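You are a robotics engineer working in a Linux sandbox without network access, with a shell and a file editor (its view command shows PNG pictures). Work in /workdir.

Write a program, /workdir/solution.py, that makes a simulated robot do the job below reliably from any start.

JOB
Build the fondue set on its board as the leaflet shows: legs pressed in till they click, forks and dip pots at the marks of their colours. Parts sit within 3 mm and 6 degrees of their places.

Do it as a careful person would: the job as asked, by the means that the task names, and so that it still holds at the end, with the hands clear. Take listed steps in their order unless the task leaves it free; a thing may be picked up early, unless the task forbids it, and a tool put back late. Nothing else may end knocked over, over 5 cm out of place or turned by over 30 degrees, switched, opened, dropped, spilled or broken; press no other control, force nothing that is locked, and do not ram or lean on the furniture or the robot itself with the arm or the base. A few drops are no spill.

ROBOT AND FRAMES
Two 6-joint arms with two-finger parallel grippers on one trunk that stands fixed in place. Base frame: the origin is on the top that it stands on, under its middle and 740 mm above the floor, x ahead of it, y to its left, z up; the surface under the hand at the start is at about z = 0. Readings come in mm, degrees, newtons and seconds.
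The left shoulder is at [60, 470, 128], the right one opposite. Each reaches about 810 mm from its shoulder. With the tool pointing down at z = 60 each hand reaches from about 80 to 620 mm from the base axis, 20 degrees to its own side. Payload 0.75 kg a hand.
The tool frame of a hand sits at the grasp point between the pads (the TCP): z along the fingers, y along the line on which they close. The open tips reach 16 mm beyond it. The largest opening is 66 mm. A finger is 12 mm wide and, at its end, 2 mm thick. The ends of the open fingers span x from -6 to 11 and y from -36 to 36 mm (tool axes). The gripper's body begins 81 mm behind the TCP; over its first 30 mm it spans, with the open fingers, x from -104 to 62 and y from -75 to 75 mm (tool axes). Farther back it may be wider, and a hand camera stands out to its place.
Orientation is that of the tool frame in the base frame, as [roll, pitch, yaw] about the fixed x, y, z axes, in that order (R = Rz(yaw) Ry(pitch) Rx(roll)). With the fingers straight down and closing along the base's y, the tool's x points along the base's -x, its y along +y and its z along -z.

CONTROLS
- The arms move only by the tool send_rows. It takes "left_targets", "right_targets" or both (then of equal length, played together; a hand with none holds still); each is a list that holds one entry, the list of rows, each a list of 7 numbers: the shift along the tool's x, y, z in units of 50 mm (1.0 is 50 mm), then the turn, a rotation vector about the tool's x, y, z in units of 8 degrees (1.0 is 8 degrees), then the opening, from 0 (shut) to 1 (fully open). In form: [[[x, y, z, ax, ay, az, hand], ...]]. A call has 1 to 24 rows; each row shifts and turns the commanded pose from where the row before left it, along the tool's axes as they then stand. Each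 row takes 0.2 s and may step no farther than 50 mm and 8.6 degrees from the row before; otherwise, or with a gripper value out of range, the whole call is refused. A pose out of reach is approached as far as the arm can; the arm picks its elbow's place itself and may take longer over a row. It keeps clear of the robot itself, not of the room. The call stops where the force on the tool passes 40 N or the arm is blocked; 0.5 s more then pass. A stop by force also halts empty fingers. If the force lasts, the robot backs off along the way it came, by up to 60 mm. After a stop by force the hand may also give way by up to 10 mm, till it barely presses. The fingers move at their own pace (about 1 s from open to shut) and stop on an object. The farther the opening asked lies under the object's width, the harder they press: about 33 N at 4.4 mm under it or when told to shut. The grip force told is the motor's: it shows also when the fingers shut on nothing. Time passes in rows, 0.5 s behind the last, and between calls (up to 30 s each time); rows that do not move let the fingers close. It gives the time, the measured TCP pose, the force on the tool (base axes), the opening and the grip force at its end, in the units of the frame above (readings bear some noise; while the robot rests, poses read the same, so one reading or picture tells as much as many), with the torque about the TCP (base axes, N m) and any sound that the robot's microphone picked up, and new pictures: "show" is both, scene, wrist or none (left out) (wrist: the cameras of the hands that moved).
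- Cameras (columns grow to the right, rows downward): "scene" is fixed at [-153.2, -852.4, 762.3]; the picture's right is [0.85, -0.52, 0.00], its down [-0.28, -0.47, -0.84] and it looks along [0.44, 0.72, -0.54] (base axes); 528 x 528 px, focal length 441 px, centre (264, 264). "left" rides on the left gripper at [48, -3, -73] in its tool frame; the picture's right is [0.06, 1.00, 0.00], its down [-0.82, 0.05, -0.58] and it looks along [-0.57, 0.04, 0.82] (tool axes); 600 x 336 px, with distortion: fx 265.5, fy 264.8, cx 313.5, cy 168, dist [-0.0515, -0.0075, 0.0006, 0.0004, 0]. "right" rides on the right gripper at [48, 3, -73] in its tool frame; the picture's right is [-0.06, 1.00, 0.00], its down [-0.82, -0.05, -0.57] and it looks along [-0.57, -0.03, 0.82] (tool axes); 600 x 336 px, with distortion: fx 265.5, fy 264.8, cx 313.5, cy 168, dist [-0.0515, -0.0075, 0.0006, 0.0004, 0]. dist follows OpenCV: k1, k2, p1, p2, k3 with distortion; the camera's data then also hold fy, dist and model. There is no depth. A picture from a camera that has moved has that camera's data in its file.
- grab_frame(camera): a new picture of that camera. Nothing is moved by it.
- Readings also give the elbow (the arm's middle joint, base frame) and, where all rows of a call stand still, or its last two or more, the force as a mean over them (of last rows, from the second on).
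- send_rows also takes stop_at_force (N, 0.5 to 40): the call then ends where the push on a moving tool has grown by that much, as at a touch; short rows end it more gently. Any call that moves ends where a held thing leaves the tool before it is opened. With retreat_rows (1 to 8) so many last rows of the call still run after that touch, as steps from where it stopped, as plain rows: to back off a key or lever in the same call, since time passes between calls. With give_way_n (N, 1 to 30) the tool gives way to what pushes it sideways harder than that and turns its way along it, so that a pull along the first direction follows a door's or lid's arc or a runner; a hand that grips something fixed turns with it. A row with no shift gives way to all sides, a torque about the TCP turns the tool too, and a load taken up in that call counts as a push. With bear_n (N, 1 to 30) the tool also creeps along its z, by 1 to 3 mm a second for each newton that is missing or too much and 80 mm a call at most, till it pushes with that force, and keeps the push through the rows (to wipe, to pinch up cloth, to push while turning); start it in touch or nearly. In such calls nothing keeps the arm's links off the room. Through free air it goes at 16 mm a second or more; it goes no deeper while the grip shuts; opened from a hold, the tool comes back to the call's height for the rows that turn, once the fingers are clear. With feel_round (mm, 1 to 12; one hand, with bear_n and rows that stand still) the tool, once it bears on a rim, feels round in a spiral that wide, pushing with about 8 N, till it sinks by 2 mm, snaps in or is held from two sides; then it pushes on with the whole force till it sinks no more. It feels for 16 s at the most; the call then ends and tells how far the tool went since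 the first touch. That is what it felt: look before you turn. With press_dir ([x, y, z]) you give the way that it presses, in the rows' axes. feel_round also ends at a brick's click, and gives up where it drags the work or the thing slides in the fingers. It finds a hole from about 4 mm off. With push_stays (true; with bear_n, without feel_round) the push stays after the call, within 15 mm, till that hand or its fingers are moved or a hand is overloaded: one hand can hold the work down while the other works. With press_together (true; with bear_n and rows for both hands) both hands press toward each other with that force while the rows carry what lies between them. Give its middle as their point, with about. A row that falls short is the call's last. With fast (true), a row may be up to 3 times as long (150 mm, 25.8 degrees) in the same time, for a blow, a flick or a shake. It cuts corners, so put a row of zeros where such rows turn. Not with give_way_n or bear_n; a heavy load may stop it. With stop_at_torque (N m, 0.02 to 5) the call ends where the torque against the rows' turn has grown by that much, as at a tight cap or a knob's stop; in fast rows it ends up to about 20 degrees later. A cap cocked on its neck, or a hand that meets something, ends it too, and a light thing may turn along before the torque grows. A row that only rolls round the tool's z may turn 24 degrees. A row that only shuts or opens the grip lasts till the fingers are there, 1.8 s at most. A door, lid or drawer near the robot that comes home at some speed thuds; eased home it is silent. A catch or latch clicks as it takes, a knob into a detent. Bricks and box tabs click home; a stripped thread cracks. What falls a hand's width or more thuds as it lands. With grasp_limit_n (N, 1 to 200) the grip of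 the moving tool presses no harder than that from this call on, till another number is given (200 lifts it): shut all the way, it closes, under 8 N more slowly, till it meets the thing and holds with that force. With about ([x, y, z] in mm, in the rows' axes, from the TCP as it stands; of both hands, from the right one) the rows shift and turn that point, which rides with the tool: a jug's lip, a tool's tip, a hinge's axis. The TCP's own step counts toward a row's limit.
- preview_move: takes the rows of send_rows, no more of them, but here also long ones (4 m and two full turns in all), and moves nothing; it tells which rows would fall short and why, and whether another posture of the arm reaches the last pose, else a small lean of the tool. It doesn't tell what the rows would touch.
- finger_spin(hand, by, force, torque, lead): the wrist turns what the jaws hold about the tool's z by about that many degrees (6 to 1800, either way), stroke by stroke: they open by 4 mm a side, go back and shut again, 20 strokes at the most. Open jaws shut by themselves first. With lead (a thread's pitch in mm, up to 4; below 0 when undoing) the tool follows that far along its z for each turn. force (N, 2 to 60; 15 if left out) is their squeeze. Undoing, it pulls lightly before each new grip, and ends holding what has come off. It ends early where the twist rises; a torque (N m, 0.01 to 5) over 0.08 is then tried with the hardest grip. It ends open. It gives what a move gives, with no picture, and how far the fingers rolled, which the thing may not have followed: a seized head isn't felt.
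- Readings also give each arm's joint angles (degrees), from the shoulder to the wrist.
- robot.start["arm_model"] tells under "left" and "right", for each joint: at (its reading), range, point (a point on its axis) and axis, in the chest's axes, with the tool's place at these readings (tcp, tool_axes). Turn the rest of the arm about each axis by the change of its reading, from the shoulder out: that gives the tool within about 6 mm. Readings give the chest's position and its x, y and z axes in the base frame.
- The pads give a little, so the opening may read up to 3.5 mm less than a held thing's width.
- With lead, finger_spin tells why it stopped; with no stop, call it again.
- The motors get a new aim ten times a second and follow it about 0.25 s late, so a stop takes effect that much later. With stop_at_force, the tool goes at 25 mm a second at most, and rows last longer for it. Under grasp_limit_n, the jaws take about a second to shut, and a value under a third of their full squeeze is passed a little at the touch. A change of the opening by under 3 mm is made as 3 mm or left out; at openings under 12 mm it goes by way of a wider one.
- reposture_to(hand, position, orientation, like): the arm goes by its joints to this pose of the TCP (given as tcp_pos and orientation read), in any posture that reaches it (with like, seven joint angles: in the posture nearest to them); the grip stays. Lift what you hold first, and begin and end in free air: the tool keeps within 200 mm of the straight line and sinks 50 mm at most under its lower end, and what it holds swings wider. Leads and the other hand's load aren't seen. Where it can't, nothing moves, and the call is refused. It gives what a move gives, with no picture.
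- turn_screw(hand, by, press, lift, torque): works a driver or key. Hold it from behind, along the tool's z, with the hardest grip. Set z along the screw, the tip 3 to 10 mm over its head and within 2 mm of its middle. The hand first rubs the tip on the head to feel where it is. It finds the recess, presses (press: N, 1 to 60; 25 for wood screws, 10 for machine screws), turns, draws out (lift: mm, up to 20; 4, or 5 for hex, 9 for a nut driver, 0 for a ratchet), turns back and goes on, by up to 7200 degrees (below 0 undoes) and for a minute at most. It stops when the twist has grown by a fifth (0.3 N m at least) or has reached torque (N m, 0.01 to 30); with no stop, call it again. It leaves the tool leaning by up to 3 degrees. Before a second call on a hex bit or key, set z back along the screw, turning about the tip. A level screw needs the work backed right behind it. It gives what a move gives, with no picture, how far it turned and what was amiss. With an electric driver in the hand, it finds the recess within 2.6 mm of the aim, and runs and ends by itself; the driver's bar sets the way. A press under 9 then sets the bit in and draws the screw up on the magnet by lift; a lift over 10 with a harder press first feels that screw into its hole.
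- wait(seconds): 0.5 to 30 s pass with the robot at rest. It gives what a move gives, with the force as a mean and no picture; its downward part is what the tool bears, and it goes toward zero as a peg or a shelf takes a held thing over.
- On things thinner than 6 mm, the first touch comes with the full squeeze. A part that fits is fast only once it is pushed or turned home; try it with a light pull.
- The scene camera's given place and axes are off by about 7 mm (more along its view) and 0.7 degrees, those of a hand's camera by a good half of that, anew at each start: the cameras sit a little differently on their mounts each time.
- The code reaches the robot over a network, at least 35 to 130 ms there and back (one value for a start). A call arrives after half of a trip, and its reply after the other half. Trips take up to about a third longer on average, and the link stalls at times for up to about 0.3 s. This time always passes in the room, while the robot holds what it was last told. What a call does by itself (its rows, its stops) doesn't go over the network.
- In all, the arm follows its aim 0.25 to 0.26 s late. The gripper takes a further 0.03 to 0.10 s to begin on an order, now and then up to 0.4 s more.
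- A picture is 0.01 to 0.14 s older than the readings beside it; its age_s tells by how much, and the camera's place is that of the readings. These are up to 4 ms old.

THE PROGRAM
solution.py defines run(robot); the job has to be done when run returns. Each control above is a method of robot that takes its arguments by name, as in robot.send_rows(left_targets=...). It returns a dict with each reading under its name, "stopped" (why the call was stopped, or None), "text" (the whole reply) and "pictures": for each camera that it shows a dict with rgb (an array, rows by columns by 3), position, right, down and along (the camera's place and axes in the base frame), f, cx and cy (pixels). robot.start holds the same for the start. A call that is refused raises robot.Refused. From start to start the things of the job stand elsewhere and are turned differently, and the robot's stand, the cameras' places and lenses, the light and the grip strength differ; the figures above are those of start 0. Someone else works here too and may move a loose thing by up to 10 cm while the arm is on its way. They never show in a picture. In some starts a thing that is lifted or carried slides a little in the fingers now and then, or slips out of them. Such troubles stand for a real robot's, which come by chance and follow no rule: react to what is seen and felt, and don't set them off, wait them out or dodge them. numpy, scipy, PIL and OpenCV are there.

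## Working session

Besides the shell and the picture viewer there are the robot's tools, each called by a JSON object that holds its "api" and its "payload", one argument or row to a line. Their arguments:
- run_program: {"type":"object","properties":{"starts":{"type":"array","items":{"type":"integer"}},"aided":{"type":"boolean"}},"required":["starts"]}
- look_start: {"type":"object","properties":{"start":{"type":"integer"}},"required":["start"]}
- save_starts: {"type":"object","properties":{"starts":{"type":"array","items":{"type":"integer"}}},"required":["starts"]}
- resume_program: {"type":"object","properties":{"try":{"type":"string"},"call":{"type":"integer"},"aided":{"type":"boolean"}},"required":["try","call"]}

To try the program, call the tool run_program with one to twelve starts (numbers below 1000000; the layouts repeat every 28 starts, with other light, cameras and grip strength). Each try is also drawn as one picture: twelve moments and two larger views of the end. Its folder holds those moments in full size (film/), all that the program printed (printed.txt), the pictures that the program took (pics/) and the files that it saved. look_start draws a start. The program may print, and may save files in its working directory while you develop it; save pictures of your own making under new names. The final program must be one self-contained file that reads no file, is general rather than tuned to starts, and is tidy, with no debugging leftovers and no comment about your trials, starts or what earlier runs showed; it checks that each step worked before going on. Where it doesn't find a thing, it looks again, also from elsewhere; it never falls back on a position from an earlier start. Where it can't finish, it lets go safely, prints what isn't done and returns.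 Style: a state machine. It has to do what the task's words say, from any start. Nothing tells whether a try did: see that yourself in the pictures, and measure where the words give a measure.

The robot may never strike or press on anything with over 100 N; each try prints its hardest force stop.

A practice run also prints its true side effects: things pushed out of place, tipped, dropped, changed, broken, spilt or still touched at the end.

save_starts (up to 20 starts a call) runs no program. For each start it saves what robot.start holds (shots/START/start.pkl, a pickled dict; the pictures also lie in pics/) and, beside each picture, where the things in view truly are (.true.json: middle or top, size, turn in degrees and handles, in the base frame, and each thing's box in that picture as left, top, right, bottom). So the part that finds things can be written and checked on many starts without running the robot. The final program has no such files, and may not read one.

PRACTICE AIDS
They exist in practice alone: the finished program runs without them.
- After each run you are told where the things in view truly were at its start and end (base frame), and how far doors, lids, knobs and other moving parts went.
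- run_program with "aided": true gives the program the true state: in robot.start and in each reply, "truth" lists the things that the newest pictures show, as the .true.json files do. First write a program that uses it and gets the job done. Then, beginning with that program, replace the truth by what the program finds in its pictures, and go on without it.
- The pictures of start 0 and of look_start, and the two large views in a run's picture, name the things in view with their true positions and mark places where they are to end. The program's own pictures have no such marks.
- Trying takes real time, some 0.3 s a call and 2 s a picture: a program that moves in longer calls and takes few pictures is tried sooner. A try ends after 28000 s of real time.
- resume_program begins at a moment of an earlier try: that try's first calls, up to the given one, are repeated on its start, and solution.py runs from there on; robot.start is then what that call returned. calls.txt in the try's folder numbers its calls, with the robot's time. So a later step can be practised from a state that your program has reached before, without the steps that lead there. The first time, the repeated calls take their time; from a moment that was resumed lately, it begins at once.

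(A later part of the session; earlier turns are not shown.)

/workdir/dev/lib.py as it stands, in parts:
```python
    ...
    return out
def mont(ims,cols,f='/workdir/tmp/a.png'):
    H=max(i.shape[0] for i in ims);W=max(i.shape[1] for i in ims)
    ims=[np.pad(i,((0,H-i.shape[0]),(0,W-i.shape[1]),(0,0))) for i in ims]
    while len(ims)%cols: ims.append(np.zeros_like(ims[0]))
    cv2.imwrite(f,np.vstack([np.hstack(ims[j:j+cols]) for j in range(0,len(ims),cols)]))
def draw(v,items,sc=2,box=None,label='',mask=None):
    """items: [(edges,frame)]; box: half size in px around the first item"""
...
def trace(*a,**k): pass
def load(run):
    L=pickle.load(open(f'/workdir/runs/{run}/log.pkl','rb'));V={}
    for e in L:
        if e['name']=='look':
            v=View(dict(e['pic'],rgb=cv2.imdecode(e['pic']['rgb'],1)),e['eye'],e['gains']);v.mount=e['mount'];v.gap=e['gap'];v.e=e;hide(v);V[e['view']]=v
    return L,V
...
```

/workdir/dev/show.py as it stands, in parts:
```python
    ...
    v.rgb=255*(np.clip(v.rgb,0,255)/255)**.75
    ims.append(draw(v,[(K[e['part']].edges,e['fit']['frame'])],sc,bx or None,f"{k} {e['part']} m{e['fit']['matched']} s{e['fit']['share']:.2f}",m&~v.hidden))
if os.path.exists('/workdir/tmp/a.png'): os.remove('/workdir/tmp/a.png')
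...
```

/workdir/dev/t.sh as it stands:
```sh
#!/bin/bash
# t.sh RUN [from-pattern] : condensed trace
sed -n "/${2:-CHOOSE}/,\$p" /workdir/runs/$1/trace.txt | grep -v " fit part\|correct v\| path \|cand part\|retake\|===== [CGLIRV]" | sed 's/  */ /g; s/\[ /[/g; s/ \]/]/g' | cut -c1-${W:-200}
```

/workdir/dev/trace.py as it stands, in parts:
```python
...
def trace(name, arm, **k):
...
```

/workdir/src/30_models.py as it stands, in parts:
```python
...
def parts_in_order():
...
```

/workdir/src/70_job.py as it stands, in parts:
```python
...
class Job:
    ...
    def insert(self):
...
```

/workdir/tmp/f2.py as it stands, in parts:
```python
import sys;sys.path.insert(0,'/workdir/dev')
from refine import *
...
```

{"api": "run_program", "payload": {
  "starts": [28,30,32,38,49,54],
  "aided": true
}}

```text
start 28: the simulator could not run this start; take another

start 30: the program ran to its end; ended at 1312 s after 756 calls; force stops 0; side effects: none; picture: runs/018_start30/film.png
truly, at the start (base frame, mm): red fondue fork middle [326.0, 616.0, 106.0], turned -90.0 degrees; yellow fondue fork middle [376.0, 656.0, 106.0], turned -90.0 degrees; green fondue fork middle [376.0, 616.0, 106.0], turned -90.0 degrees; blue fondue fork middle [276.0, 657.0, 106.0], turned -90.0 degrees; white fondue fork middle [276.0, 617.0, 106.0], turned -90.0 degrees; purple fondue fork middle [326.0, 656.0, 106.0], turned -90.0 degrees; trivet ring middle [274.0, 458.0, 21.0], turned -92.0 degrees; spirit burner middle [607.0, 508.0, 18.0], turned -86.0 degrees; fondue pot middle [223.0, -339.0, 32.0], turned 6.0 degrees; fondue pot lid middle [548.0, -239.0, 20.0], turned 82.0 degrees; green dip pot middle [414.0, -160.0, 19.0], turned -27.0 degrees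; yellow dip pot middle [188.0, -168.0, 19.0], turned 67.0 degrees; blue dip pot middle [330.0, -131.0, 19.0], turned -99.0 degrees; burner stand leg middle [266.0, 573.0, 53.0], turned -90.0 degrees; burner stand leg middle [326.0, 572.0, 53.0], turned -90.0 degrees; burner stand leg middle [386.0, 572.0, 53.0], turned -90.0 degrees
truly, at the end (base frame, mm): red fondue fork middle [270.0, 324.0, 109.0], turned 151.0 degrees; yellow fondue fork middle [320.0, 324.0, 109.0], turned 134.0 degrees; green fondue fork middle [371.0, 324.0, 109.0], turned 119.0 degrees; blue fondue fork middle [270.0, 284.0, 109.0], turned -165.0 degrees; white fondue fork middle [320.0, 284.0, 109.0], turned 105.0 degrees; purple fondue fork middle [370.0, 285.0, 109.0], turned 149.0 degrees; trivet ring middle [320.0, 150.0, 96.0], turned 150.0 degrees; spirit burner middle [320.0, 150.0, 29.0], turned -145.0 degrees; fondue pot middle [348.0, 147.0, 124.0], turned -92.0 degrees; fondue pot lid middle [320.0, 150.0, 168.0], turned 158.0 degrees; green dip pot middle [252.0, -4.0, 30.0], turned -12.0 degrees; yellow dip pot middle [319.0, -5.0, 30.0], turned 38.0 degrees; blue dip pot middle [388.0, -5.0, 30.0], turned -99.0 degrees; burner stand leg middle [287.0, 207.0, 56.0], turned -148.0 degrees; burner stand leg middle [287.0, 93.0, 56.0], turned 122.0 degrees; fork drying rack middle [328.0, 620.0, 64.0], turned -91.0 degrees

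start 32: the program ran to its end; ended at 1232 s after 726 calls; force stops 0; side effects: none; picture: runs/018_start32/film.png
truly, at the start (base frame, mm): red fondue fork middle [287.0, 319.0, 106.0], turned -90.0 degrees; yellow fondue fork middle [337.0, 359.0, 106.0], turned -90.0 degrees; green fondue fork middle [337.0, 319.0, 106.0], turned -90.0 degrees; blue fondue fork middle [237.0, 359.0, 106.0], turned -90.0 degrees; white fondue fork middle [237.0, 319.0, 106.0], turned -90.0 degrees; purple fondue fork middle [287.0, 359.0, 106.0], turned -90.0 degrees; trivet ring middle [245.0, 152.0, 21.0], turned -98.0 degrees; spirit burner middle [473.0, 336.0, 18.0], turned 93.0 degrees; brass snuffer middle [417.0, 492.0, 12.0], turned 12.0 degrees; fondue pot middle [285.0, -584.0, 32.0], turned -2.0 degrees; fondue pot lid middle [551.0, -611.0, 20.0], turned -72.0 degrees; green dip pot middle [418.0, -464.0, 19.0], turned -110.0 degrees; yellow dip pot middle [149.0, -268.0, 19.0], turned 111.0 degrees; blue dip pot middle [314.0, -406.0, 19.0], turned -66.0 degrees; burner stand leg middle [226.0, 275.0, 53.0], turned -90.0 degrees; burner stand leg middle [286.0, 275.0, 53.0], turned -90.0 degrees
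truly, at the end (base frame, mm): red fondue fork middle [270.0, 25.0, 109.0], turned -105.0 degrees; yellow fondue fork middle [321.0, 25.0, 109.0], turned -120.0 degrees; green fondue fork middle [371.0, 25.0, 109.0], turned 121.0 degrees; blue fondue fork middle [270.0, -15.0, 109.0], turned -120.0 degrees; white fondue fork middle [429.0, -55.0, 24.0], turned 54.0 degrees; purple fondue fork middle [371.0, -14.0, 109.0], turned -58.0 degrees; trivet ring middle [320.0, -151.0, 96.0], turned -90.0 degrees; spirit burner middle [319.0, -150.0, 29.0], turned 19.0 degrees; fondue pot middle [349.0, -149.0, 124.0], turned -89.0 degrees; fondue pot lid middle [321.0, -150.0, 168.0], turned -14.0 degrees; green dip pot middle [252.0, -306.0, 30.0], turned -125.0 degrees; yellow dip pot middle [320.0, -305.0, 30.0], turned 65.0 degrees; blue dip pot middle [388.0, -304.0, 30.0], turned -43.0 degrees; burner stand leg middle [287.0, -207.0, 56.0], turned 93.0 degrees; burner stand leg middle [386.0, -150.0, 56.0], turned 131.0 degrees; fork drying rack middle [292.0, 316.0, 64.0], turned -90.0 degrees
Not done: the white fork isn't in its place.

start 38: the program ran to its end; ended at 868 s after 520 calls; force stops 0; side effects: none; picture: runs/018_start38/film.png
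truly, at the start (base frame, mm): red fondue fork middle [393.0, 426.0, 106.0], turned -92.0 degrees; yellow fondue fork middle [445.0, 464.0, 106.0], turned -92.0 degrees; green fondue fork middle [443.0, 424.0, 106.0], turned -92.0 degrees; blue fondue fork middle [345.0, 468.0, 106.0], turned -92.0 degrees; white fondue fork middle [343.0, 428.0, 106.0], turned -92.0 degrees; purple fondue fork middle [395.0, 466.0, 106.0], turned -92.0 degrees; trivet ring middle [162.0, 258.0, 21.0], turned -101.0 degrees; spirit burner middle [284.0, 593.0, 18.0], turned -76.0 degrees; brass snuffer middle [429.0, 283.0, 12.0], turned -39.0 degrees; fondue pot middle [298.0, -533.0, 32.0], turned -108.0 degrees; fondue pot lid middle [586.0, -435.0, 20.0], turned 49.0 degrees; green dip pot middle [448.0, -314.0, 19.0], turned -103.0 degrees; yellow dip pot middle [86.0, -210.0, 19.0], turned -163.0 degrees; blue dip pot middle [319.0, -362.0, 19.0], turned -89.0 degrees; burner stand leg middle [331.0, 384.0, 53.0], turned -92.0 degrees; burner stand leg middle [391.0, 382.0, 53.0], turned -92.0 degrees
truly, at the end (base frame, mm): red fondue fork middle [392.0, 426.0, 106.0], turned -92.0 degrees; yellow fondue fork middle [443.0, 464.0, 106.0], turned -92.0 degrees; green fondue fork middle [442.0, 424.0, 106.0], turned -92.0 degrees; blue fondue fork middle [343.0, 468.0, 106.0], turned -92.0 degrees; white fondue fork middle [342.0, 428.0, 106.0], turned -92.0 degrees; purple fondue fork middle [164.0, 201.0, 8.0], turned -95.0 degrees; trivet ring middle [320.0, -50.0, 97.0], turned -90.0 degrees; spirit burner middle [321.0, -50.0, 29.0], turned -160.0 degrees; brass snuffer middle [321.0, -50.0, 52.0], turned -114.0 degrees; fondue pot middle [348.0, -48.0, 124.0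], turned -87.0 degrees; fondue pot lid middle [320.0, -49.0, 169.0], turned 106.0 degrees; green dip pot middle [252.0, -206.0, 30.0], turned -92.0 degrees; yellow dip pot middle [321.0, -204.0, 30.0], turned 153.0 degrees; blue dip pot middle [389.0, -204.0, 30.0], turned -47.0 degrees; burner stand leg middle [287.0, 7.0, 56.0], turned -135.0 degrees; burner stand leg middle [287.0, -107.0, 57.0], turned 134.0 degrees
Not done: the purple fork isn't in its place.

start 49: the program ran to its end; ended at 1652 s after 869 calls; force stops 0; side effects: none; picture: runs/018_start49/film.png
truly, at the start (base frame, mm): red fondue fork middle [372.0, 311.0, 106.0], turned -72.0 degrees; yellow fondue fork middle [408.0, 364.0, 106.0], turned -72.0 degrees; green fondue fork middle [420.0, 326.0, 106.0], turned -72.0 degrees; blue fondue fork middle [313.0, 334.0, 106.0], turned -72.0 degrees; white fondue fork middle [325.0, 296.0, 106.0], turned -72.0 degrees; purple fondue fork middle [360.0, 349.0, 106.0], turned -72.0 degrees; trivet ring middle [250.0, 109.0, 21.0], turned -102.0 degrees; spirit burner middle [525.0, 124.0, 18.0], turned -171.0 degrees; brass snuffer middle [385.0, 121.0, 12.0], turned -87.0 degrees; fondue pot middle [164.0, -649.0, 32.0], turned 165.0 degrees; fondue pot lid middle [626.0, -585.0, 20.0], turned -26.0 degrees; green dip pot middle [416.0, -541.0, 19.0], turned 102.0 degrees; yellow dip pot middle [223.0, -484.0, 19.0], turned -66.0 degrees; blue dip pot middle [320.0, -469.0, 19.0], turned -75.0 degrees; burner stand leg middle [328.0, 251.0, 53.0], turned -72.0 degrees; burner stand leg middle [386.0, 269.0, 53.0], turned -72.0 degrees
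truly, at the end (base frame, mm): red fondue fork middle [372.0, 311.0, 106.0], turned -72.0 degrees; yellow fondue fork middle [408.0, 364.0, 106.0], turned -72.0 degrees; green fondue fork middle [420.0, 326.0, 106.0], turned -72.0 degrees; blue fondue fork middle [313.0, 334.0, 106.0], turned -72.0 degrees; white fondue fork middle [325.0, 296.0, 106.0], turned -72.0 degrees; purple fondue fork middle [301.0, -115.0, 31.0], turned 88.0 degrees; trivet ring middle [319.0, -200.0, 96.0], turned -90.0 degrees; spirit burner middle [320.0, -200.0, 29.0], turned 114.0 degrees; brass snuffer middle [320.0, -200.0, 52.0], turned 179.0 degrees; fondue pot middle [347.0, -198.0, 124.0], turned -86.0 degrees; fondue pot lid middle [320.0, -200.0, 168.0], turned 22.0 degrees; green dip pot middle [416.0, -541.0, 19.0], turned 102.0 degrees; yellow dip pot middle [211.0, -507.0, 19.0], turned -57.0 degrees; blue dip pot middle [389.0, -354.0, 30.0], turned -2.0 degrees; burner stand leg middle [287.0, -143.0, 56.0], turned 136.0 degrees; burner stand leg middle [287.0, -257.0, 56.0], turned 134.0 degrees
Stopped in GRASP: the yellow dip pot isn't in the fingers
Stopped in GRASP: the yellow dip pot isn't in the fingers
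Stopped in GRASP: the yellow dip pot isn't in the fingers
Stopped in GRASP: the yellow dip pot isn't in the fingers
Stopped in GRASP: the yellow dip pot isn't in the fingers
Stopped in GRASP: the yellow dip pot isn't in the fingers
Stopped in GRASP: the yellow dip pot isn't in the fingers
Stopped in GRASP: the yellow dip pot isn't in the fingers
Not done: the yellow dip pot isn't in its place.
Stopped in GRASP: the green dip pot isn't in the fingers
Stopped in GRASP: the green dip pot isn't in the fingers
Stopped in GRASP: the green dip pot isn't in the fingers
Stopped in GRASP: the green dip pot isn't in the fingers
Stopped in GRASP: the green dip pot isn't in the fingers
Stopped in GRASP: the green dip pot isn't in the fingers
Stopped in GRASP: the green dip pot isn't in the fingers
Stopped in GRASP: the green dip pot isn't in the fingers
Not done: the green dip pot isn't in its place.
Not done: the purple fork isn't in its place.

start 54: the program ran to its end; ended at 1007 s after 594 calls; force stops 0; side effects: none; picture: runs/018_start54/film.png
truly, at the start (base frame, mm): red fondue fork middle [215.0, 653.0, 106.0], turned -106.0 degrees; yellow fondue fork middle [274.0, 677.0, 106.0], turned -106.0 degrees; green fondue fork middle [263.0, 639.0, 106.0], turned -106.0 degrees; blue fondue fork middle [178.0, 706.0, 106.0], turned -106.0 degrees; white fondue fork middle [167.0, 667.0, 106.0], turned -106.0 degrees; purple fondue fork middle [226.0, 692.0, 106.0], turned -106.0 degrees; trivet ring middle [324.0, 452.0, 21.0], turned -82.0 degrees; spirit burner middle [521.0, 149.0, 18.0], turned 0.0 degrees; brass snuffer middle [532.0, 473.0, 12.0], turned 83.0 degrees; fondue pot middle [290.0, -271.0, 32.0], turned -136.0 degrees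; fondue pot lid middle [521.0, -322.0, 20.0], turned -68.0 degrees; yellow dip pot middle [131.0, -97.0, 19.0], turned -90.0 degrees; blue dip pot middle [367.0, -98.0, 19.0], turned -81.0 degrees; burner stand leg middle [145.0, 628.0, 53.0], turned -106.0 degrees; burner stand leg middle [202.0, 611.0, 53.0], turned -106.0 degrees; burner stand leg middle [260.0, 594.0, 53.0], turned -106.0 degrees
truly, at the end (base frame, mm): red fondue fork middle [215.0, 655.0, 106.0], turned -106.0 degrees; yellow fondue fork middle [274.0, 679.0, 106.0], turned -106.0 degrees; green fondue fork middle [263.0, 641.0, 106.0], turned -106.0 degrees; blue fondue fork middle [178.0, 707.0, 106.0], turned -106.0 degrees; white fondue fork middle [167.0, 669.0, 106.0], turned -106.0 degrees; purple fondue fork middle [98.0, 315.0, 8.0], turned 77.0 degrees; trivet ring middle [320.0, 150.0, 96.0], turned 150.0 degrees; spirit burner middle [320.0, 150.0, 29.0], turned 30.0 degrees; fondue pot middle [348.0, 152.0, 124.0], turned -87.0 degrees; fondue pot lid middle [321.0, 150.0, 168.0], turned 35.0 degrees; green dip pot middle [252.0, -4.0, 30.0], turned 137.0 degrees; yellow dip pot middle [320.0, -4.0, 30.0], turned -110.0 degrees; blue dip pot middle [387.0, -4.0, 30.0], turned -52.0 degrees; burner stand leg middle [287.0, 207.0, 56.0], turned -166.0 degrees; ring rest middle [324.0, 452.0, 9.0], turned -82.0 degrees; fork drying rack middle [215.0, 657.0, 64.0], turned -106.0 degrees
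Not done: the purple fork isn't in its place.
```

```bash
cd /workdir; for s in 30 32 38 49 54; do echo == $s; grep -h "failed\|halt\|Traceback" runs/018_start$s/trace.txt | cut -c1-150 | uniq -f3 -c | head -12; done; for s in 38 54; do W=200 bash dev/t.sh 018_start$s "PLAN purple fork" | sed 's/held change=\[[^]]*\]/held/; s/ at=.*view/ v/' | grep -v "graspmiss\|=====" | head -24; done
```

```text
== 30
      1 155 290   failed part=leg 1 reason=not seated
      1 269 452   failed part=leg 3 reason=not seated
      1 374 622   failed part=pot reason=not where it was
      1 609 1037   failed part=white fork reason=not seated
== 32
      3 563 962   failed part=white fork reason=it doesn't go down
      1 590 1002   failed part=white fork reason=not seen at its place
      4 598 1022   failed part=white fork reason=not where it was
== 38
      1 71 167   failed part=burner reason=not where it was
      1 350 605   failed part=lid reason=it doesn't go down
      3 477 794   failed part=purple fork reason=it doesn't go down
      1 508 840   failed part=purple fork reason=not seen at its place
== 49
      1 517 888   failed part=lid reason=it doesn't go down
      1 564 966   halt reason=the yellow dip pot isn't in the fingers
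      1 564 966   failed part=yellow dip pot reason=stopped
      1 578 996   halt reason=the yellow dip pot isn't in the fingers
      1 578 996   failed part=yellow dip pot reason=stopped
      1 592 1028   halt reason=the yellow dip pot isn't in the fingers
      1 592 1028   failed part=yellow dip pot reason=stopped
      1 606 1059   halt reason=the yellow dip pot isn't in the fingers
      1 606 1059   failed part=yellow dip pot reason=stopped
      1 620 1093   halt reason=the yellow dip pot isn't in the fingers
      1 620 1093   failed part=yellow dip pot reason=stopped
      1 643 1145   halt reason=the yellow dip pot isn't in the fingers
== 54
      1 394 662   failed part=lid reason=it doesn't go down
      3 555 936   failed part=purple fork reason=it doesn't go down
      1 580 968   failed part=purple fork reason=not seen at its place
455 750 l plan part=purple fork cost=0.73 style=(1, 13) angle=0 steps=15 goal=[50. 135. 29.] final=True
456 754 r follow [-39.26 -459.49 298.93] dq [-0.05 0.35 -0.1 0.31 -0.46 -0.67] way ---++- F [1.8 0.2 -5.6]
458 760 l follow [73.74 503.21 217.16] dq [0.28 0.54 0.05 0.16 0.1 -0.13] way -+-+-- F [-8.9 2.7 -2.4]
460 763 l follow [74.02 509.77 194.71] dq [-0.26 0.43 -0.08 0.12 0.3 -0.35] way +++.-- F [2. -0.8 5.]
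462 766 l follow [72.84 516.55 160.93] dq [-0.1 0.6 -0.25 0.28 0.09 -0.19] way ++++-- F [2.2 0. 5.9]
463 768 l follow [74.59 517.32 158.56] dq [-0.09 -0.19 0.15 -0.01 -0.12 0.11] way ++++-- F [-0.3 0.1 2.8]
464 768 l gripping miss=[-0.73 -0.89 0.44]
466 770 l held slid=[-0. -0.03 -0. 0.03 0. -0.] scores=[1.33 1.33 0.08 0.08] took=False v=190
467 775 l follow [74.47 516.96 282.7] dq [0.06 -0.03 -0.24 -0.05 -0.06 0.33] way .+-+++ F [-8.5 1.7 -8.5]
468 775 l held slid=[4.2 0.1 -2. 0.21 2.28 0.04] scores=[11.1 24.98 0.43 0.9] took=True v=191
470 785 l follow [51.95 130.8 282.25] dq [0.02 -1.31 1.36 0.12 -0.68 -0.34] way --+--- F [12.7 -15.1 10.5]
471 785 l held slid=[-0.19 0.33 0.02 -0.12 -0.12 0.01] scores=[24.89 25.13 0.9 0.9] took=False v=192
472 788 l follow [50.97 131.97 269.09] dq [-0.02 -0.56 0.28 0.23 0.08 -0.37] way .-++-- F [12.4 -14. 8.4]
473 788 l held slid=[-0.15 0.33 0. -0.13 -0.1 0.01] scores=[24.87 25.01 0.9 0.9] took=False v=193
473 788 l aligned miss=[0.61 -1.82 107.1 0.04 0.14 -0.48]
474 791 l follow [50.93 133.18 271.35] dq [0.05 -0.32 0.33 -0.15 -0.07 -0.05] way .-++-- F [12.4 -13.4 8.3]
475 791 l held slid=[-0.29 0.32 0.01 -0.14 -0.18 0.01] scores=[24.62 24.62 0.9 0.87] took=False v=194
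475 791 l aligned miss=[0.82 -0.12 109.11 0.13 -0.01 0.02]
476 794 l follow [48.28 135.86 262.3] dq [0.08 1.13 0.07 -0.12 -0.03 -0.16] way .-+.-- F [8.9 -10.2 13.3]
477 794 l held slid=[2.75 0.14 -0.26 -0.04 1.55 0.01] scores=[24.77 26.34 0.9 0.9] took=False v=195
477 794 l lowered miss=[0.52 0.2 100.31 -0.87 -0.88 -0.11]
477 794 failed part=purple fork reason=it doesn't go down
478 796 l follow [49.71 134.45 286.8] dq [0.13 -0.23 0.54 -0.15 -0.67 -0.05] way .+--++ F [-8.4 8.9 -6.9]
479 796 l held slid=[0.26 0.03 -0.1 -0.03 0.12 0.] scores=[23.91 24.04 0.87 0.87] took=False v=196
529 890 l plan part=purple fork cost=0.16 style=(1, 5) angle=0 steps=17 goal=[50. 135. 29.] final=True
530 896 r follow [-46.84 -653.6 297.95] dq [-0.25 0.39 -0.2 0.11 0.01 -0.25] way --+++- F [7.6 0.4 5.2]
532 901 l follow [-90.53 542.88 215.53] dq [0.41 -1.19 1.16 -0.46 -0.18 0.2] way ++++-- F [0.8 -0.5 5.3]
534 903 l follow [-92.2 542.4 195.62] dq [0.09 -0.47 0.71 0.06 -0.15 0.28] way +-+--+ F [5.8 5.6 4.1]
536 906 l follow [-91.75 545.89 160.1] dq [-0.14 -0.6 0.54 0.19 0.08 -0.09] way +++.-+ F [0.5 -0.7 5.6]
537 908 l follow [-94.63 545.41 159.7] dq [-0.14 -0.35 0.23 -0.41 -0.09 0.11] way -+++-. F [0.9 1.2 5.]
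538 910 l follow [-92.58 543.6 160.08] dq [-0.12 -0.17 0.15 0.4 0.03 0.01] way -++--. F [0.5 -0.5 4.9]
539 913 l follow [-95.77 545.32 159.92] dq [-0.36 -0.05 -0.01 -0.32 0.08 -0.19] way -+++-. F [-0.1 0.3 5.8]
540 913 l gripping miss=[-0.78 2.78 0.13]
542 914 l held slid=[0.05 -1.28 -0.03 0.47 0.02 -0.03] scores=[7.95 7.95 0.42 0.42] took=False v=216
543 919 l follow [-90.76 545.37 288.52] dq [0.23 -0.12 0.91 0.08 0.26 0.27] way -+-++. F [-5.6 -5.6 -7.5]
544 919 l held slid=[4.67 -0.2 -1.21 0.16 2.51 0.01] scores=[11.9 23.22 0.54 1.] took=True v=217
546 926 l follow [44.45 132.82 281.12] dq [0.39 0.32 -1.29 0.75 -0.18 0.34] way +-+--- F [10.8 -6.8 7.1]
547 926 l held slid=[2.19 0.11 0.59 -0.04 1.38 -0.01] scores=[23. 24.72 1. 1.] took=False v=218
548 928 l follow [47.46 133.29 268.9] dq [0.26 -0.02 -0.58 0.43 -0.25 -0.16] way +-++-+ F [10.5 -7.1 6.4]
549 928 l held slid=[0.92 0.17 0.2 -0.07 0.56 -0.01] scores=[22.83 23.54 1. 1.] took=False v=219
549 928 l aligned miss=[-5.71 -1.35 106.68 0.09 0.91 -0.44]
550 931 l follow [49.53 134.91 272.36] dq [0.11 0.17 -0.19 -0.01 -0.15 -0.01] way +-++-. F [10.3 -6.1 6.9]
551 931 l held slid=[2.31 0.4 0.62 -0.16 1.42 -0.] scores=[22.7 24.63 1. 1.] took=False v=220
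551 931 l aligned miss=[-1.96 0.57 109.74 0.16 0.12 -0.14]
552 934 l follow [51.37 134.88 272.59] dq [-0.02 0.2 -0.23 -0.03 0.36 -0.] way +-+.-. F [10.6 -7.6 4.9]
553 934 l held slid=[0.13 0.61 0. -0.25 0.06 0.01] scores=[22.86 23.56 1. 1.] took=False v=221
553 934 l aligned miss=[0.73 -0.22 109.9 -0.09 -0.31 -0.01]
554 936 l follow [48.93 136.51 263.04] dq [-0.02 1.39 0.3 -0.09 -0.16 0.21] way .-+.-- F [6.5 -4.8 14.3]
```

```bash
cd /workdir && export OMP_NUM_THREADS=1 OPENBLAS_NUM_THREADS=1; cat > dev/pics.py <<'E'
"""pics.py cols scale x0,y0,x1,y1(in the upright picture) RUN:view,view ... : crops with the last fit drawn"""
import sys;sys.path.insert(0,'/workdir/dev')
from lib import *
cols=int(sys.argv[1]);sc=float(sys.argv[2]);x0,y0,x1,y1=[int(float(x)*sc) for x in sys.argv[3].split(',')];K={p.name:p.kind for p in parts_in_order()};ims=[]
for a in sys.argv[4:]:
    run,ids=a.split(':');ids=[int(i) for i in ids.split(',')];L,V=load(run,ids)
    for k in ids:
        v=V[k];F=[e for e in L if e['name']=='fit' and k in e['views']];v.rgb=255*(np.clip(v.rgb,0,255)/255)**.75;it=[];lab=f'{run[9:]}:{k}'
        if F and not os.environ.get('RAW'):
            e=F[-1];v.eye=e['eyes'][e['views'].index(k)];it=[(K[e['part']].edges,e['fit']['frame'])];lab+=f" m{e['fit']['matched']} s{e['fit']['share']:.2f}"
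        im=draw(v,it,sc)[y0:y1,x0:x1].copy();cv2.putText(im,lab,(3,13),0,.45,(0,255,255),1);ims.append(im)
if os.path.exists('/workdir/tmp/a.png'): os.remove('/workdir/tmp/a.png')
mont(ims,cols)
E
sed -i 's/^def load(run):/def load(run,ids=None):/; s/        if e\[.name.\]==.look.:/        if e["name"]=="look" and (ids is None or e["view"] in ids):/' dev/lib.py; python3 dev/pics.py 8 2 235,70,335,336 018_start38:188,189,190,191,192,194,195,196 018_start54:214,215,216,217,218,221,222,223
```

```text
(no output)
```

View /workdir/tmp/a.png

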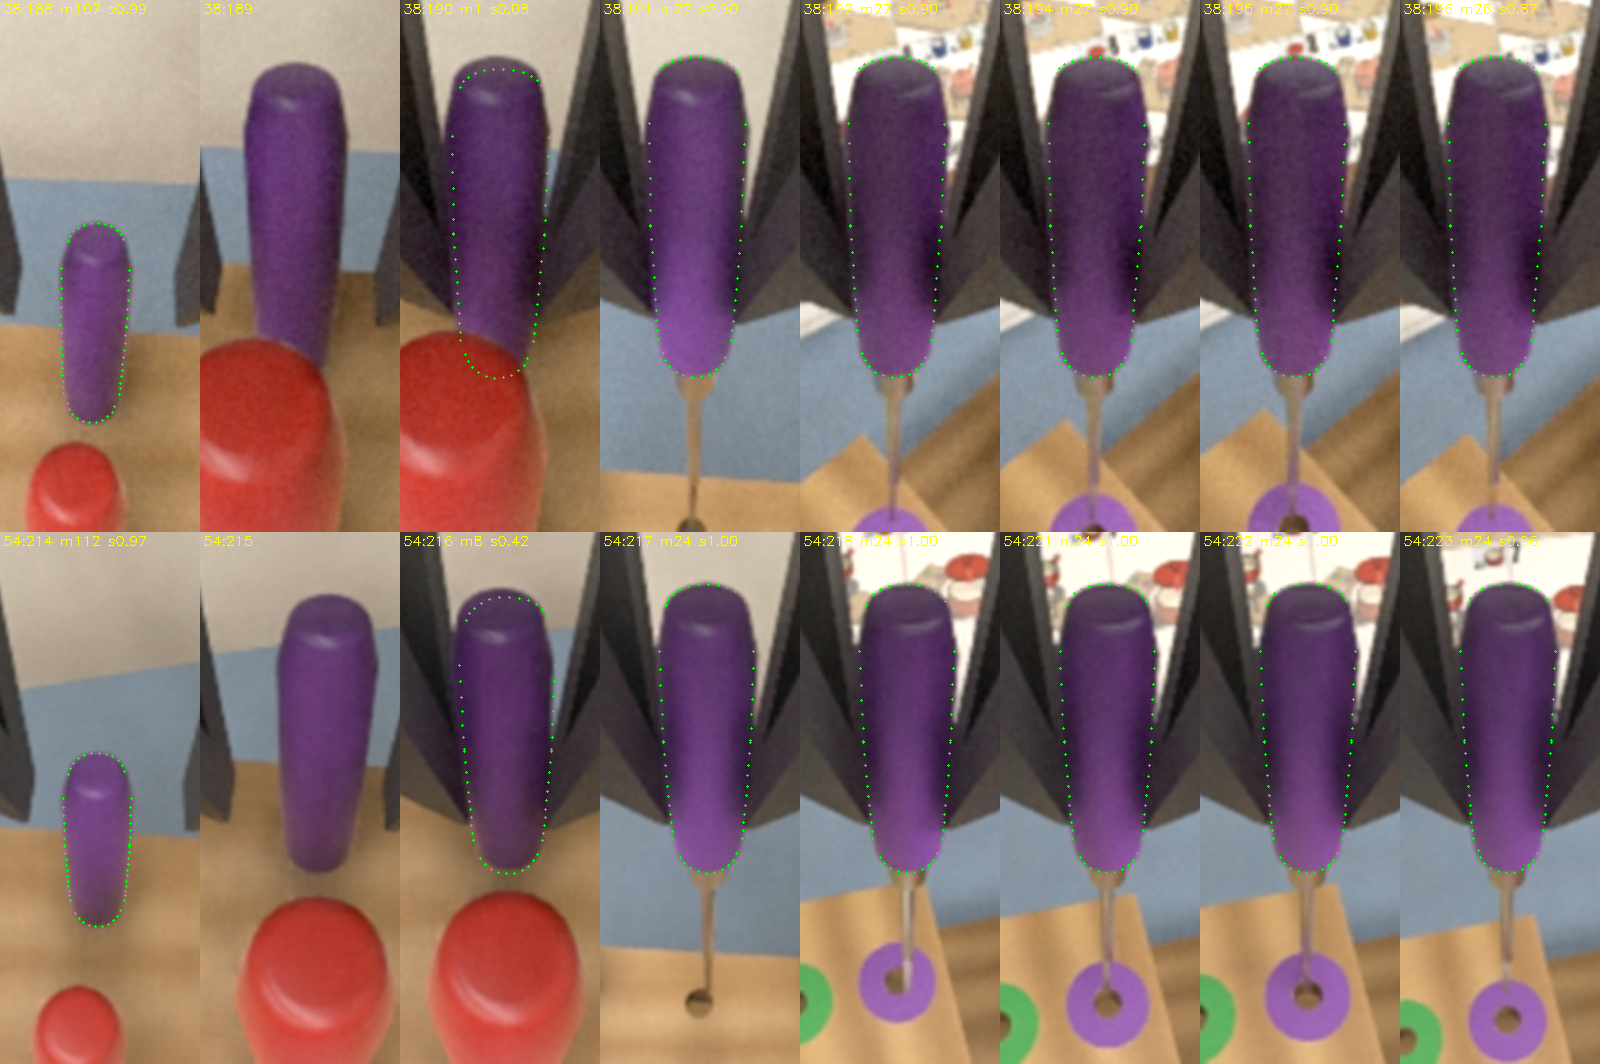

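```bash
cd /workdir && export OMP_NUM_THREADS=1 OPENBLAS_NUM_THREADS=1; cat > dev/seg.sh <<'E'
#!/bin/bash
# seg.sh RUN from to [exclude-regex]: trace between two calls
awk -v a=$2 -v b=$3 '$1+0>=a && $1+0<=b' /workdir/runs/$1/trace.txt | grep -v "${4:- fit part\|correct v\| path \|cand part\|retake\|=====\|follow\|graspmiss}" | sed 's/  */ /g; s/\[ /[/g; s/ \]/]/g; s/held change=\[[^]]*\]/held/; s/ at=.*view/ v/; s/^\([0-9]*\) [0-9]*/\1/' | cut -c1-${W:-170}
E
bash dev/seg.sh 018_start49 552 565 "correct v\| path \|cand\|====="; python3 - <<'E'
import pickle,numpy as np
np.set_printoptions(precision=1,suppress=True,linewidth=200)
L=pickle.load(open('runs/018_start49/log.pkl','rb'))
print([(e['call'],round(e['gap'],1),float(e['gf'])) for e in L if e['name']=='send' and 530<e['call']<580])
for s in (30,32,38,49,54):
    L=pickle.load(open(f'runs/018_start{s}/log.pkl','rb'))
    for e in L:
        if e['name']=='state': st=e['state'];p=e['part']
        if e['name']=='held' and e['took']: print(s,e['call'],p[:9],st[:4],e['slid'],e['scores'][:2].round(),sep='|')
E
```

```text
553 r follow [66.5 -158.53 99.9] dq [-0. 0.34 -0.18 0. 0.21 0.03] way ----++ F [-0.8 1.2 -8.6]
554 fit part=blue dip pot views=[220] guess=[[68. -155. 11.] r[0. 0. 75.]] fit=[[68.52 -153.98 10.87] r[0.25 0.3 75.] m98 s1.00]
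554 verify part=blue dip pot miss=[0.52 1.02 -0.13 0.02 0.36 -0.] heard=[]
554 r plan part=yellow dip pot cost=2.27 style=(1, 5) angle=240 steps=5 goal=[0. -155. 11.] final=True
555 r follow [-100.79 -279.67 91.58] dq [-0.8 0.84 0.3 -0.21 -0.9 -0.48] way --+-++ F [11.6 0.8 0.5]
556 fit part=yellow dip pot views=[221] guess=[[-97.27 -284.27 0.] r[0. 0. -2.79]] fit=[[-96.97 -284.25 0.4] r[0.04 0.08 -2.79] m113 s0.94]
556 fit part=yellow dip pot views=[221] guess=[[-96.97 -284.25 0.] r[0. 0. -2.79]] fit=[[-96.97 -284.25 0.4] r[0.03 0.07 -2.78] m113 s0.94]
557 r follow [-99.08 -282.88 69.79] dq [0.04 0.92 -0.02 -0.26 -0.52 0.32] way -++--- F [-2.4 1.6 7.3]
558 fit part=yellow dip pot views=[222] guess=[[-96.97 -284.25 0.] r[0. 0. -2.79]] fit=[[-96.98 -284.4 0.55] r[0.01 0.08 -2.78] m114 s0.94]
558 fit part=yellow dip pot views=[221, 222] guess=[[-96.98 -284.4 0.] r[0. 0. -2.79]] fit=[[-96.99 -284.34 0.54] r[0. 0.1 -2.79] m226 s0.94]
559 r follow [-97.85 -283.95 51.56] dq [-0.34 3.86 1.81 -0.36 -5.73 0.13] way -++--+ F [-1.3 0.6 7.8]
559 r graspmiss miss=[1.01 -0.18 -18.02]
560 r follow [-105.18 -283.12 54.05] dq [-0.44 4.99 1.78 -0.57 -8.2 0.33] way -++--. F [1.9 1.7 3.2]
560 r graspmiss miss=[7.49 -3.51 -21.11]
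561 r follow [-105.28 -283.22 53.95] dq [-0.42 4.98 1.76 -0.55 -8.19 0.33] way -++--+ F [1.7 1.4 2.3]
561 r graspmiss miss=[7.53 -3.65 -21.01]
562 r follow [-105.38 -283.22 53.85] dq [-0.42 5. 1.73 -0.55 -8.16 0.33] way -++--+ F [2.7 2.5 2.2]
563 r gripping miss=[8.07 -3.34 -21.09]
564 halt reason=the yellow dip pot isn't in the fingers
564 failed part=yellow dip pot reason=stopped
[(531, 65.7, 0.1), (532, 65.7, 0.1), (534, 65.7, 0.0), (536, 65.7, 0.0), (538, 49.8, 27.0), (540, 49.8, 26.9), (542, 49.8, 27.1), (544, 49.8, 27.1), (546, 49.8, 27.0), (548, 49.8, 27.2), (550, 49.8, 27.5), (552, 65.7, 0.0), (553, 65.7, 0.0), (555, 65.7, 0.1), (557, 65.7, 0.1), (559, 65.7, 0.0), (560, 65.7, 0.0), (561, 65.7, 0.0), (562, 65.7, 0.0), (564, 0.0, 21.3), (565, 66.0, 0.1), (566, 66.0, 0.0), (567, 66.0, 0.0), (569, 66.0, 0.0), (571, 66.0, 0.0), (573, 66.0, 0.1), (574, 66.0, 0.1), (575, 66.0, 0.2), (576, 66.0, 0.0), (578, 0.0, 18.3), (579, 66.0, 0.0)]
30|78|burner|LIFT|[ 0.3 -0.3 -0.   1.2  1.   0. ]|[75. 86.]
30|165|leg 1|LIFT|[-3.   0.1  3.5  0.  -5.   0. ]|[21. 41.]
30|279|leg 3|LIFT|[ 0.5 -0.5 -0.2  0.6 -0.6 -0. ]|[24. 30.]
30|353|pot|LIFT|[-1.3 -1.   2.8  0.5 -1.8 -0.2]|[ 5. 24.]
30|356|pot|CARR|[ 0.6 -1.9  1.1  1.7  0.5 -0.1]|[23. 30.]
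30|396|pot|LIFT|[ 1.8  1.2  1.  -1.8  0.4  0.6]|[ 8. 43.]
30|413|pot|INSE|[ 0.2 -0.6 -1.   1.   0.1  0.1]|[14. 46.]
30|541|green dip|LIFT|[-2.3 -0.2  1.9 -0.  -2.1  0. ]|[54. 65.]
30|543|green dip|CARR|[ 2.4  0.2 -1.9  0.1  2.1 -0.1]|[50. 73.]
30|567|purple fo|LIFT|[ 1.4  0.8 -0.2 -0.2  0.6  0. ]|[19. 25.]
30|578|purple fo|INSE|[ 7.6 -1.  -0.1  0.5  3.5 -0. ]|[14. 22.]
30|593|white for|LIFT|[-0.6 -1.1  1.3  0.6 -0.1  0. ]|[14. 23.]
30|621|white for|LIFT|[-0.3 -0.6  1.3  0.4  0.  -0. ]|[13. 21.]
30|663|blue fork|INSE|[ 2.   1.1 -0.3 -0.5  0.9  0. ]|[15. 20.]
30|737|red fork|LIFT|[ 1.9 -0.8 -0.6  0.5  0.9  0. ]|[15. 22.]
30|752|red fork|INSE|[ 4.4  1.  -0.  -0.5  2.2  0. ]|[ 9. 20.]
32|137|snuffer|CARR|[-0.1 -0.3 -1.2  0.9 -1.8 -0. ]|[22. 28.]
32|143|snuffer|INSE|[ 0.7 -0.1  0.   0.3  2.4  0. ]|[26. 32.]
32|198|leg 1|INSE|[ 1.8  0.  -2.3 -0.1  2.2  0. ]|[30. 49.]
32|271|leg 2|INSE|[ 1.6 -0.  -0.1  0.1  1.6 -0. ]|[23. 31.]
32|377|trivet ri|CARR|[ 0.6 -0.2 -0.4 -0.5  0.  -0.6]|[ 90. 103.]
32|401|pot|LIFT|[ 2.8 -1.9  1.6  2.3 -0.2 -1.3]|[ 4. 36.]
32|533|purple fo|INSE|[ 3.9  1.2 -2.8 -0.6  1.7  0.1]|[15. 26.]
32|547|white for|LIFT|[-1.7  0.8  0.9 -0.4 -0.9  0.1]|[22. 27.]
32|563|white for|INSE|[10.4 -0.8 -4.5  0.3  5.3 -0. ]|[ 9. 27.]
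32|577|white for|INSE|[ 7.9  1.1 -3.8 -0.6  3.8  0.1]|[12. 22.]
32|643|blue fork|INSE|[ 7.3  1.1 -3.6 -0.6  3.7  0.1]|[ 8. 22.]
32|671|green for|INSE|[ 6.7  0.8 -2.8 -0.4  3.3  0. ]|[ 6. 13.]
32|694|yellow fo|INSE|[ 4.6  0.1 -1.5 -0.1  2.1 -0. ]|[10. 23.]
32|722|red fork|INSE|[-0.   0.8  1.4 -0.2 -0.5  0. ]|[ 6. 13.]
38|88|burner|CARR|[-0.7 -0.2  3.   0.5 -1.4 -0. ]|[33. 82.]
38|143|leg 1|CARR|[ 0.2 -0.2 -1.4  0.4  0.2 -0.1]|[31. 41.]
38|246|leg 3|INSE|[ 2.5  0.2 -1.6 -0.2  2.   0. ]|[33. 41.]
38|274|trivet ri|LIFT|[ 0.4  0.1 -0.4 -0.2 -0.7 -1. ]|[40. 53.]
38|302|pot|LIFT|[ 2.6 -2.   2.1  2.1 -0.5 -1.3]|[ 2. 37.]
38|362|lid|INSE|[ 0.4 -1.5  4.   2.4  0.1 -0.1]|[30. 47.]
38|468|purple fo|LIFT|[ 4.2  0.1 -2.   0.2  2.3  0. ]|[11. 25.]
49|80|burner|CARR|[ 0.2 -0.  -0.3 -0.   1.3 -0. ]|[70. 81.]
49|377|leg 3|LIFT|[-0.9 -0.1 -1.1  0.3 -0.3 -0. ]|[21. 30.]
49|427|trivet ri|LIFT|[ 1.3 -0.1 -0.  -0.1  0.4  1.1]|[51. 98.]
49|464|pot|LIFT|[-4.5 -1.7  7.7  2.3 -3.6 -0.2]|[14. 44.]
49|473|pot|INSE|[-0.5  0.5 -0.2 -0.3  0.2 -0.5]|[35. 43.]
49|504|lid|LIFT|[-0.   1.2 -2.7 -1.3  0.5 -0.1]|[31. 81.]
49|517|lid|INSE|[-1.1 -0.2  0.   0.4 -2.  -0. ]|[40. 72.]
49|818|purple fo|LIFT|[-3.6  1.6  2.6 -0.9 -2.3  0.2]|[16. 26.]
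49|821|purple fo|CARR|[ 1.4  0.1 -2.  -0.1  0.7  0. ]|[22. 29.]
49|823|purple fo|INSE|[-2.8 -0.   2.3  0.  -1.9 -0. ]|[21. 29.]
54|104|snuffer|LIFT|[ 0.2 -0.1 -1.6  0.1 -0.1  0. ]|[25. 38.]
54|246|leg 3|INSE|[ 0.8  0.1 -1.1 -0.2  0.9  0. ]|[30. 38.]
54|281|trivet ri|LIFT|[ 1.6  0.2  0.4  0.7  0.5 -0.9]|[31. 80.]
54|313|pot|LIFT|[-4.9  2.8  4.9 -3.9 -3.1 -1. ]|[ 8. 24.]
54|351|pot|LIFT|[-3.8  1.7  4.1 -2.  -2.4 -0.8]|[ 7. 23.]
54|357|pot|INSE|[-1.7  1.7  5.5 -2.1  1.6 -1.4]|[23. 31.]
54|359|pot|INSE|[-0.1  0.1  0.5 -0.2  0.4  0. ]|[33. 40.]
54|512|green dip|LIFT|[-1.2 -0.7  1.3  0.6 -2.3 -0. ]|[48. 73.]
54|514|green dip|CARR|[ 2.   0.2 -1.8 -0.5  1.6  0. ]|[62. 79.]
54|544|purple fo|LIFT|[ 4.7 -0.2 -1.2  0.2  2.5  0. ]|[12. 23.]
54|563|purple fo|INSE|[ 1.4  1.1 -0.3 -0.5  0.7  0. ]|[18. 23.]
54|577|purple fo|INSE|[ 1.4  1.1 -0.9 -0.5  0.5  0. ]|[14. 24.]
```

```bash
cd /workdir && export OMP_NUM_THREADS=1 OPENBLAS_NUM_THREADS=1; python3 - <<'E'
import pickle,numpy as np
np.set_printoptions(precision=1,suppress=True,linewidth=200)
L=pickle.load(open('runs/018_start49/log.pkl','rb'))
for e in L:
    if e['name']=='follow' and (555<=e['call']<=561 or 700<e['call']<720): print(e['call'],np.degrees(e['q']),np.degrees(e['at']),e['tool'][:3,3])
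E
sed -n '559p' runs/018_start49/calls.txt | cut -c1-300; python3 - <<'E'
import pickle,numpy as np
st=pickle.load(open('/workdir/shots/0/start.pkl','rb'))
print([j['range'] for j in st['arm_model']['right']['joints']] if 'joints' in st['arm_model']['right'] else st['arm_model']['right'].keys())
E
bash dev/seg.sh 018_start32 545 590 | grep -v "gripping" | cut -c1-150; bash dev/seg.sh 018_start32 636 646
```

```text
555 [ -0.9 -37.1 149.2  -1.4  63.8  33.5] [ -1.7 -36.2 149.4  -1.6  62.9  33. ] [-100.8 -279.7   91.6]
557 [ -2.1 -33.9 152.1  -1.5  57.7  32.9] [ -2.1 -33.  152.1  -1.8  57.2  33.2] [ -99.1 -282.9   69.8]
559 [ -2.3 -30.4 154.1  -1.8  52.7  33.3] [ -2.7 -26.5 155.9  -2.2  46.9  33.4] [ -97.9 -283.9   51.6]
560 [ -2.2 -31.5 154.1  -1.6  55.1  33.1] [ -2.7 -26.5 155.9  -2.2  46.9  33.4] [-105.2 -283.1   54.1]
561 [ -2.2 -31.5 154.1  -1.6  55.1  33.1] [ -2.7 -26.5 155.9  -2.2  46.9  33.4] [-105.3 -283.2   54. ]
701 [ -6.8   3.4 117.7  -2.5  58.5   1.4] [-11.6   9.8 117.3   1.1  48.5   1.6] [  72.7 -318.3   69. ]
702 [ -6.8   4.2 118.   -2.6  58.    2.8] [-11.6   9.8 117.3   1.1  48.5   1.6] [  71.9 -318.4   62.9]
706 [  0.1  -3.  108.6  -4.1  79.4   1.7] [ -6.4  -0.4 112.3  -2.2  68.5   2.4] [  55.7 -285.1  151. ]
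707 [  0.1  -5.9  83.3  -1.  109.1   6.8] [ -8.9 -10.9  93.5   1.1  97.9   7. ] [  38.3 -274.8  299.4]
709 [ -7.6  -0.1 111.5   0.   69.1 -24.9] [-13.1   3.6 113.3   3.5  59.  -25.4] [  73.7 -315.9  118.6]
711 [ -8.5  -0.6 118.2   1.1  61.2 -26.2] [-13.8   4.4 117.6   5.7  51.2 -27.6] [  63.6 -316.8   89.5]
713 [ -9.1   3.5 119.9   1.3  56.4 -26.4] [-13.6   9.6 118.2   6.5  46.7 -28.1] [  65.  -319.5   57.7]
714 [ -9.    3.4 120.1   1.6  56.1 -26.6] [-13.6   9.6 118.2   6.5  46.7 -28.1] [  65.2 -318.4   57.3]
715 [ -8.9   3.8 118.6   1.5  56.3 -26.5] [-13.6   9.6 118.2   6.5  46.7 -28.1] [  73.8 -318.9   62.1]
716 [ -8.8   3.9 118.4   1.4  56.3 -26.4] [-13.6   9.6 118.2   6.5  46.7 -28.1] [  74.8 -318.8   62.4]
559 960.1 s send_rows
dict_keys(['at', 'range', 'point', 'axis', 'slides', 'tcp', 'tool_axes'])
545 l held slid=[-0.17 -1.9 0.39 0.71 -0.13 -0.15] scores=[21.26 21.26 0.83 0.83] took=False v=220
547 l held slid=[-1.73 0.76 0.86 -0.45 -0.85 0.06] scores=[21.91 27.43 0.83 1.] took=True v=221
548 l send {'rows': 23, 'options': {}} None [] tcp [2.21 135.73 284.7] F [-8.9 21. -14.3] gap 13.3
549 l held slid=[-0.48 0.14 0.87 -0.13 -0.2 0.02] scores=[21.06 24.35 0.77 0.9] took=False v=222
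550 l send {'rows': 8, 'options': {}} None [] tcp [0.1 138.32 268.88] F [10.9 -22.7 11.6] gap 13.3
551 l held slid=[-0.08 0.19 0.71 -0.14 -0.02 0.02] scores=[20.95 24.05 0.77 0.87] took=False v=223
551 l aligned miss=[-0.42 4.27 104.65 0.94 0.08 -0.42]
552 l send {'rows': 10, 'options': {}} None [] tcp [-0.71 136.82 271.54] F [11. -22.1 12.] gap 13.3
553 l held slid=[-0.08 -0.15 0.74 0. -0.06 0.01] scores=[20.4 24.29 0.73 0.87] took=False v=224
553 l aligned miss=[-1.44 1.79 107.55 0.37 0.2 0.15]
554 l send {'rows': 10, 'options': {}} None [] tcp [-1.54 135.8 272.99] F [11.1 -22.7 11.8] gap 13.3
555 l held slid=[-0.07 0.22 0.72 -0.15 -0.02 0.02] scores=[20.89 24.32 0.77 0.87] took=False v=225
555 l aligned miss=[-2.23 0.37 109.05 0.19 0.24 -0.25]
556 l send {'rows': 9, 'options': {}} None [] tcp [0.7 135.37 273.81] F [11.3 -22.4 11.4] gap 13.3
557 l held slid=[-0.03 0.31 0.71 -0.17 -0.04 0.02] scores=[19.96 24.52 0.73 0.87] took=False v=226
557 l aligned miss=[1.22 -0.63 109.72 0.02 -0.32 -0.08]
558 l send {'rows': 9, 'options': {}} None [] tcp [-0.48 135.67 273.35] F [10.6 -23. 12.] gap 13.3
559 l held slid=[-0.13 -0.09 0.75 -0. -0.08 0.01] scores=[21.08 24.24 0.8 0.87] took=False v=227
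559 l aligned miss=[-0.84 0.03 109.17 0.13 0.05 -0.15]
560 l send {'rows': 8, 'options': {}} None [] tcp [-0.44 134.63 254.77] F [10. -20.9 10.1] gap 13.3
561 l held slid=[-0.44 -0.07 0.89 -0.03 -0.2 0.01] scores=[21.62 24.29 0.77 0.87] took=False v=228
561 l lowered miss=[-0.88 -1.34 90.93 -0.09 0.07 -0.26]
563 l held slid=[10.38 -0.78 -4.52 0.35 5.27 -0.02] scores=[8.59 27.25 0.23 0.9] took=True v=229
563 l lowered miss=[-4.58 6.29 8.17 3.74 2.7 0.22]
563 failed part=white fork reason=it doesn't go down
565 l held slid=[-1.63 -0.08 1.09 -0.02 -0.82 0.02] scores=[20.57 23.88 0.71 0.81] took=False v=230
567 l held slid=[-0.06 0.69 0.64 -0.34 0.12 0.03] scores=[20.82 25.12 0.74 0.84] took=False v=231
569 l held slid=[-0.03 0.7 0.62 -0.33 0.14 0.02] scores=[20.74 25.72 0.74 0.9] took=False v=232
569 l aligned miss=[-1.2 0. 109.53 0.17 0.39 -0.08]
571 l held slid=[-1.42 -0.37 1.48 0.14 -0.61 -0.02] scores=[20.75 24.06 0.71 0.81] took=False v=233
571 l aligned miss=[2.79 1. 110.05 0.19 -0.38 0.15]
573 l held slid=[-1.64 0.12 1.13 -0.09 -0.87 0.02] scores=[20.66 24.89 0.71 0.87] took=False v=234
573 l aligned miss=[-0.64 0.79 110.02 0. 0.11 0.18]
575 l held slid=[0.41 0.2 0.4 -0.15 0.4 0.02] scores=[20.77 23.71 0.71 0.77] took=False v=235
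575 l lowered miss=[-1.33 -1.72 90.32 -0.2 0.3 -0.06]
576 l send {'rows': 15, 'options': {}} None [] tcp [2.66 130.84 183.31] F [4.5 -10.5 22.5] gap 13.3
577 l held slid=[7.9 1.09 -3.78 -0.55 3.8 0.08] scores=[12.49 22.11 0.39 0.65] took=True v=236
577 l lowered miss=[2.62 -4.1 19.14 1.03 0.17 0.11]
577 failed part=white fork reason=it doesn't go down
579 l held slid=[1.52 -0.22 -0.57 0.15 1.14 -0.04] scores=[23.52 24.89 0.76 0.76] took=False v=237
581 l held slid=[-0.03 -0.59 0.13 0.27 0.16 -0.04] scores=[25.05 25.6 0.82 0.85] took=False v=238
583 l held slid=[-0.27 -0.09 0.15 0.04 -0.01 -0.01] scores=[23.39 23.38 0.79 0.76] took=False v=239
583 l aligned miss=[1.17 0.52 110.47 0.06 0.05 0.02]
585 l held slid=[-0.36 -0.4 0.31 0.18 -0.09 -0.03] scores=[25.72 25.17 0.85 0.82] took=False v=240
585 l aligned miss=[0.36 0.18 110.8 0.18 -0.04 -0.02]
587 l held slid=[0.16 0.59 -0.11 -0.28 0.05 0.04] scores=[28.11 27.24 0.91 0.85] took=False v=241
587 l lowered miss=[1.38 -2.01 101.42 -1.12 -0.65 0.09]
587 failed part=white fork reason=it doesn't go down
590 failed part=white fork reason=not seen at its place
637 l held slid=[0.67 -0.74 -0.67 0.34 0.36 -0.03] scores=[14.64 14.81 0.53 0.53] took=False v=260
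637 l aligned miss=[-2.3 -0.9 108.7 0.07 0.08 -0.05]
639 l held slid=[0.54 -0.64 -0.58 0.3 0.29 -0.03] scores=[14.51 15.52 0.53 0.57] took=False v=261
639 l aligned miss=[-0.28 -0.22 109.39 -0.17 -0.05 0.03]
641 l held slid=[4.33 0.07 -2.04 -0.05 2.23 0.] scores=[12.97 13.53 0.5 0.5] took=False v=262
641 l lowered miss=[0.09 -0.28 92.84 -0.04 0.02 0.17]
643 l held slid=[7.25 1.08 -3.58 -0.59 3.68 0.07] scores=[8.08 21.94 0.23 0.77] took=True v=263
643 l lowered miss=[-0.34 6.23 2.29 3.81 0.41 0.42]
646 verify part=blue fork miss=[0.92 -0.32 1.99 -1.18 -0.69 0.] heard=[]
646 l plan part=green fork cost=2.14 style=(1, 21) angle=0 steps=14 goal=[50. 175. 29.] final=True
```

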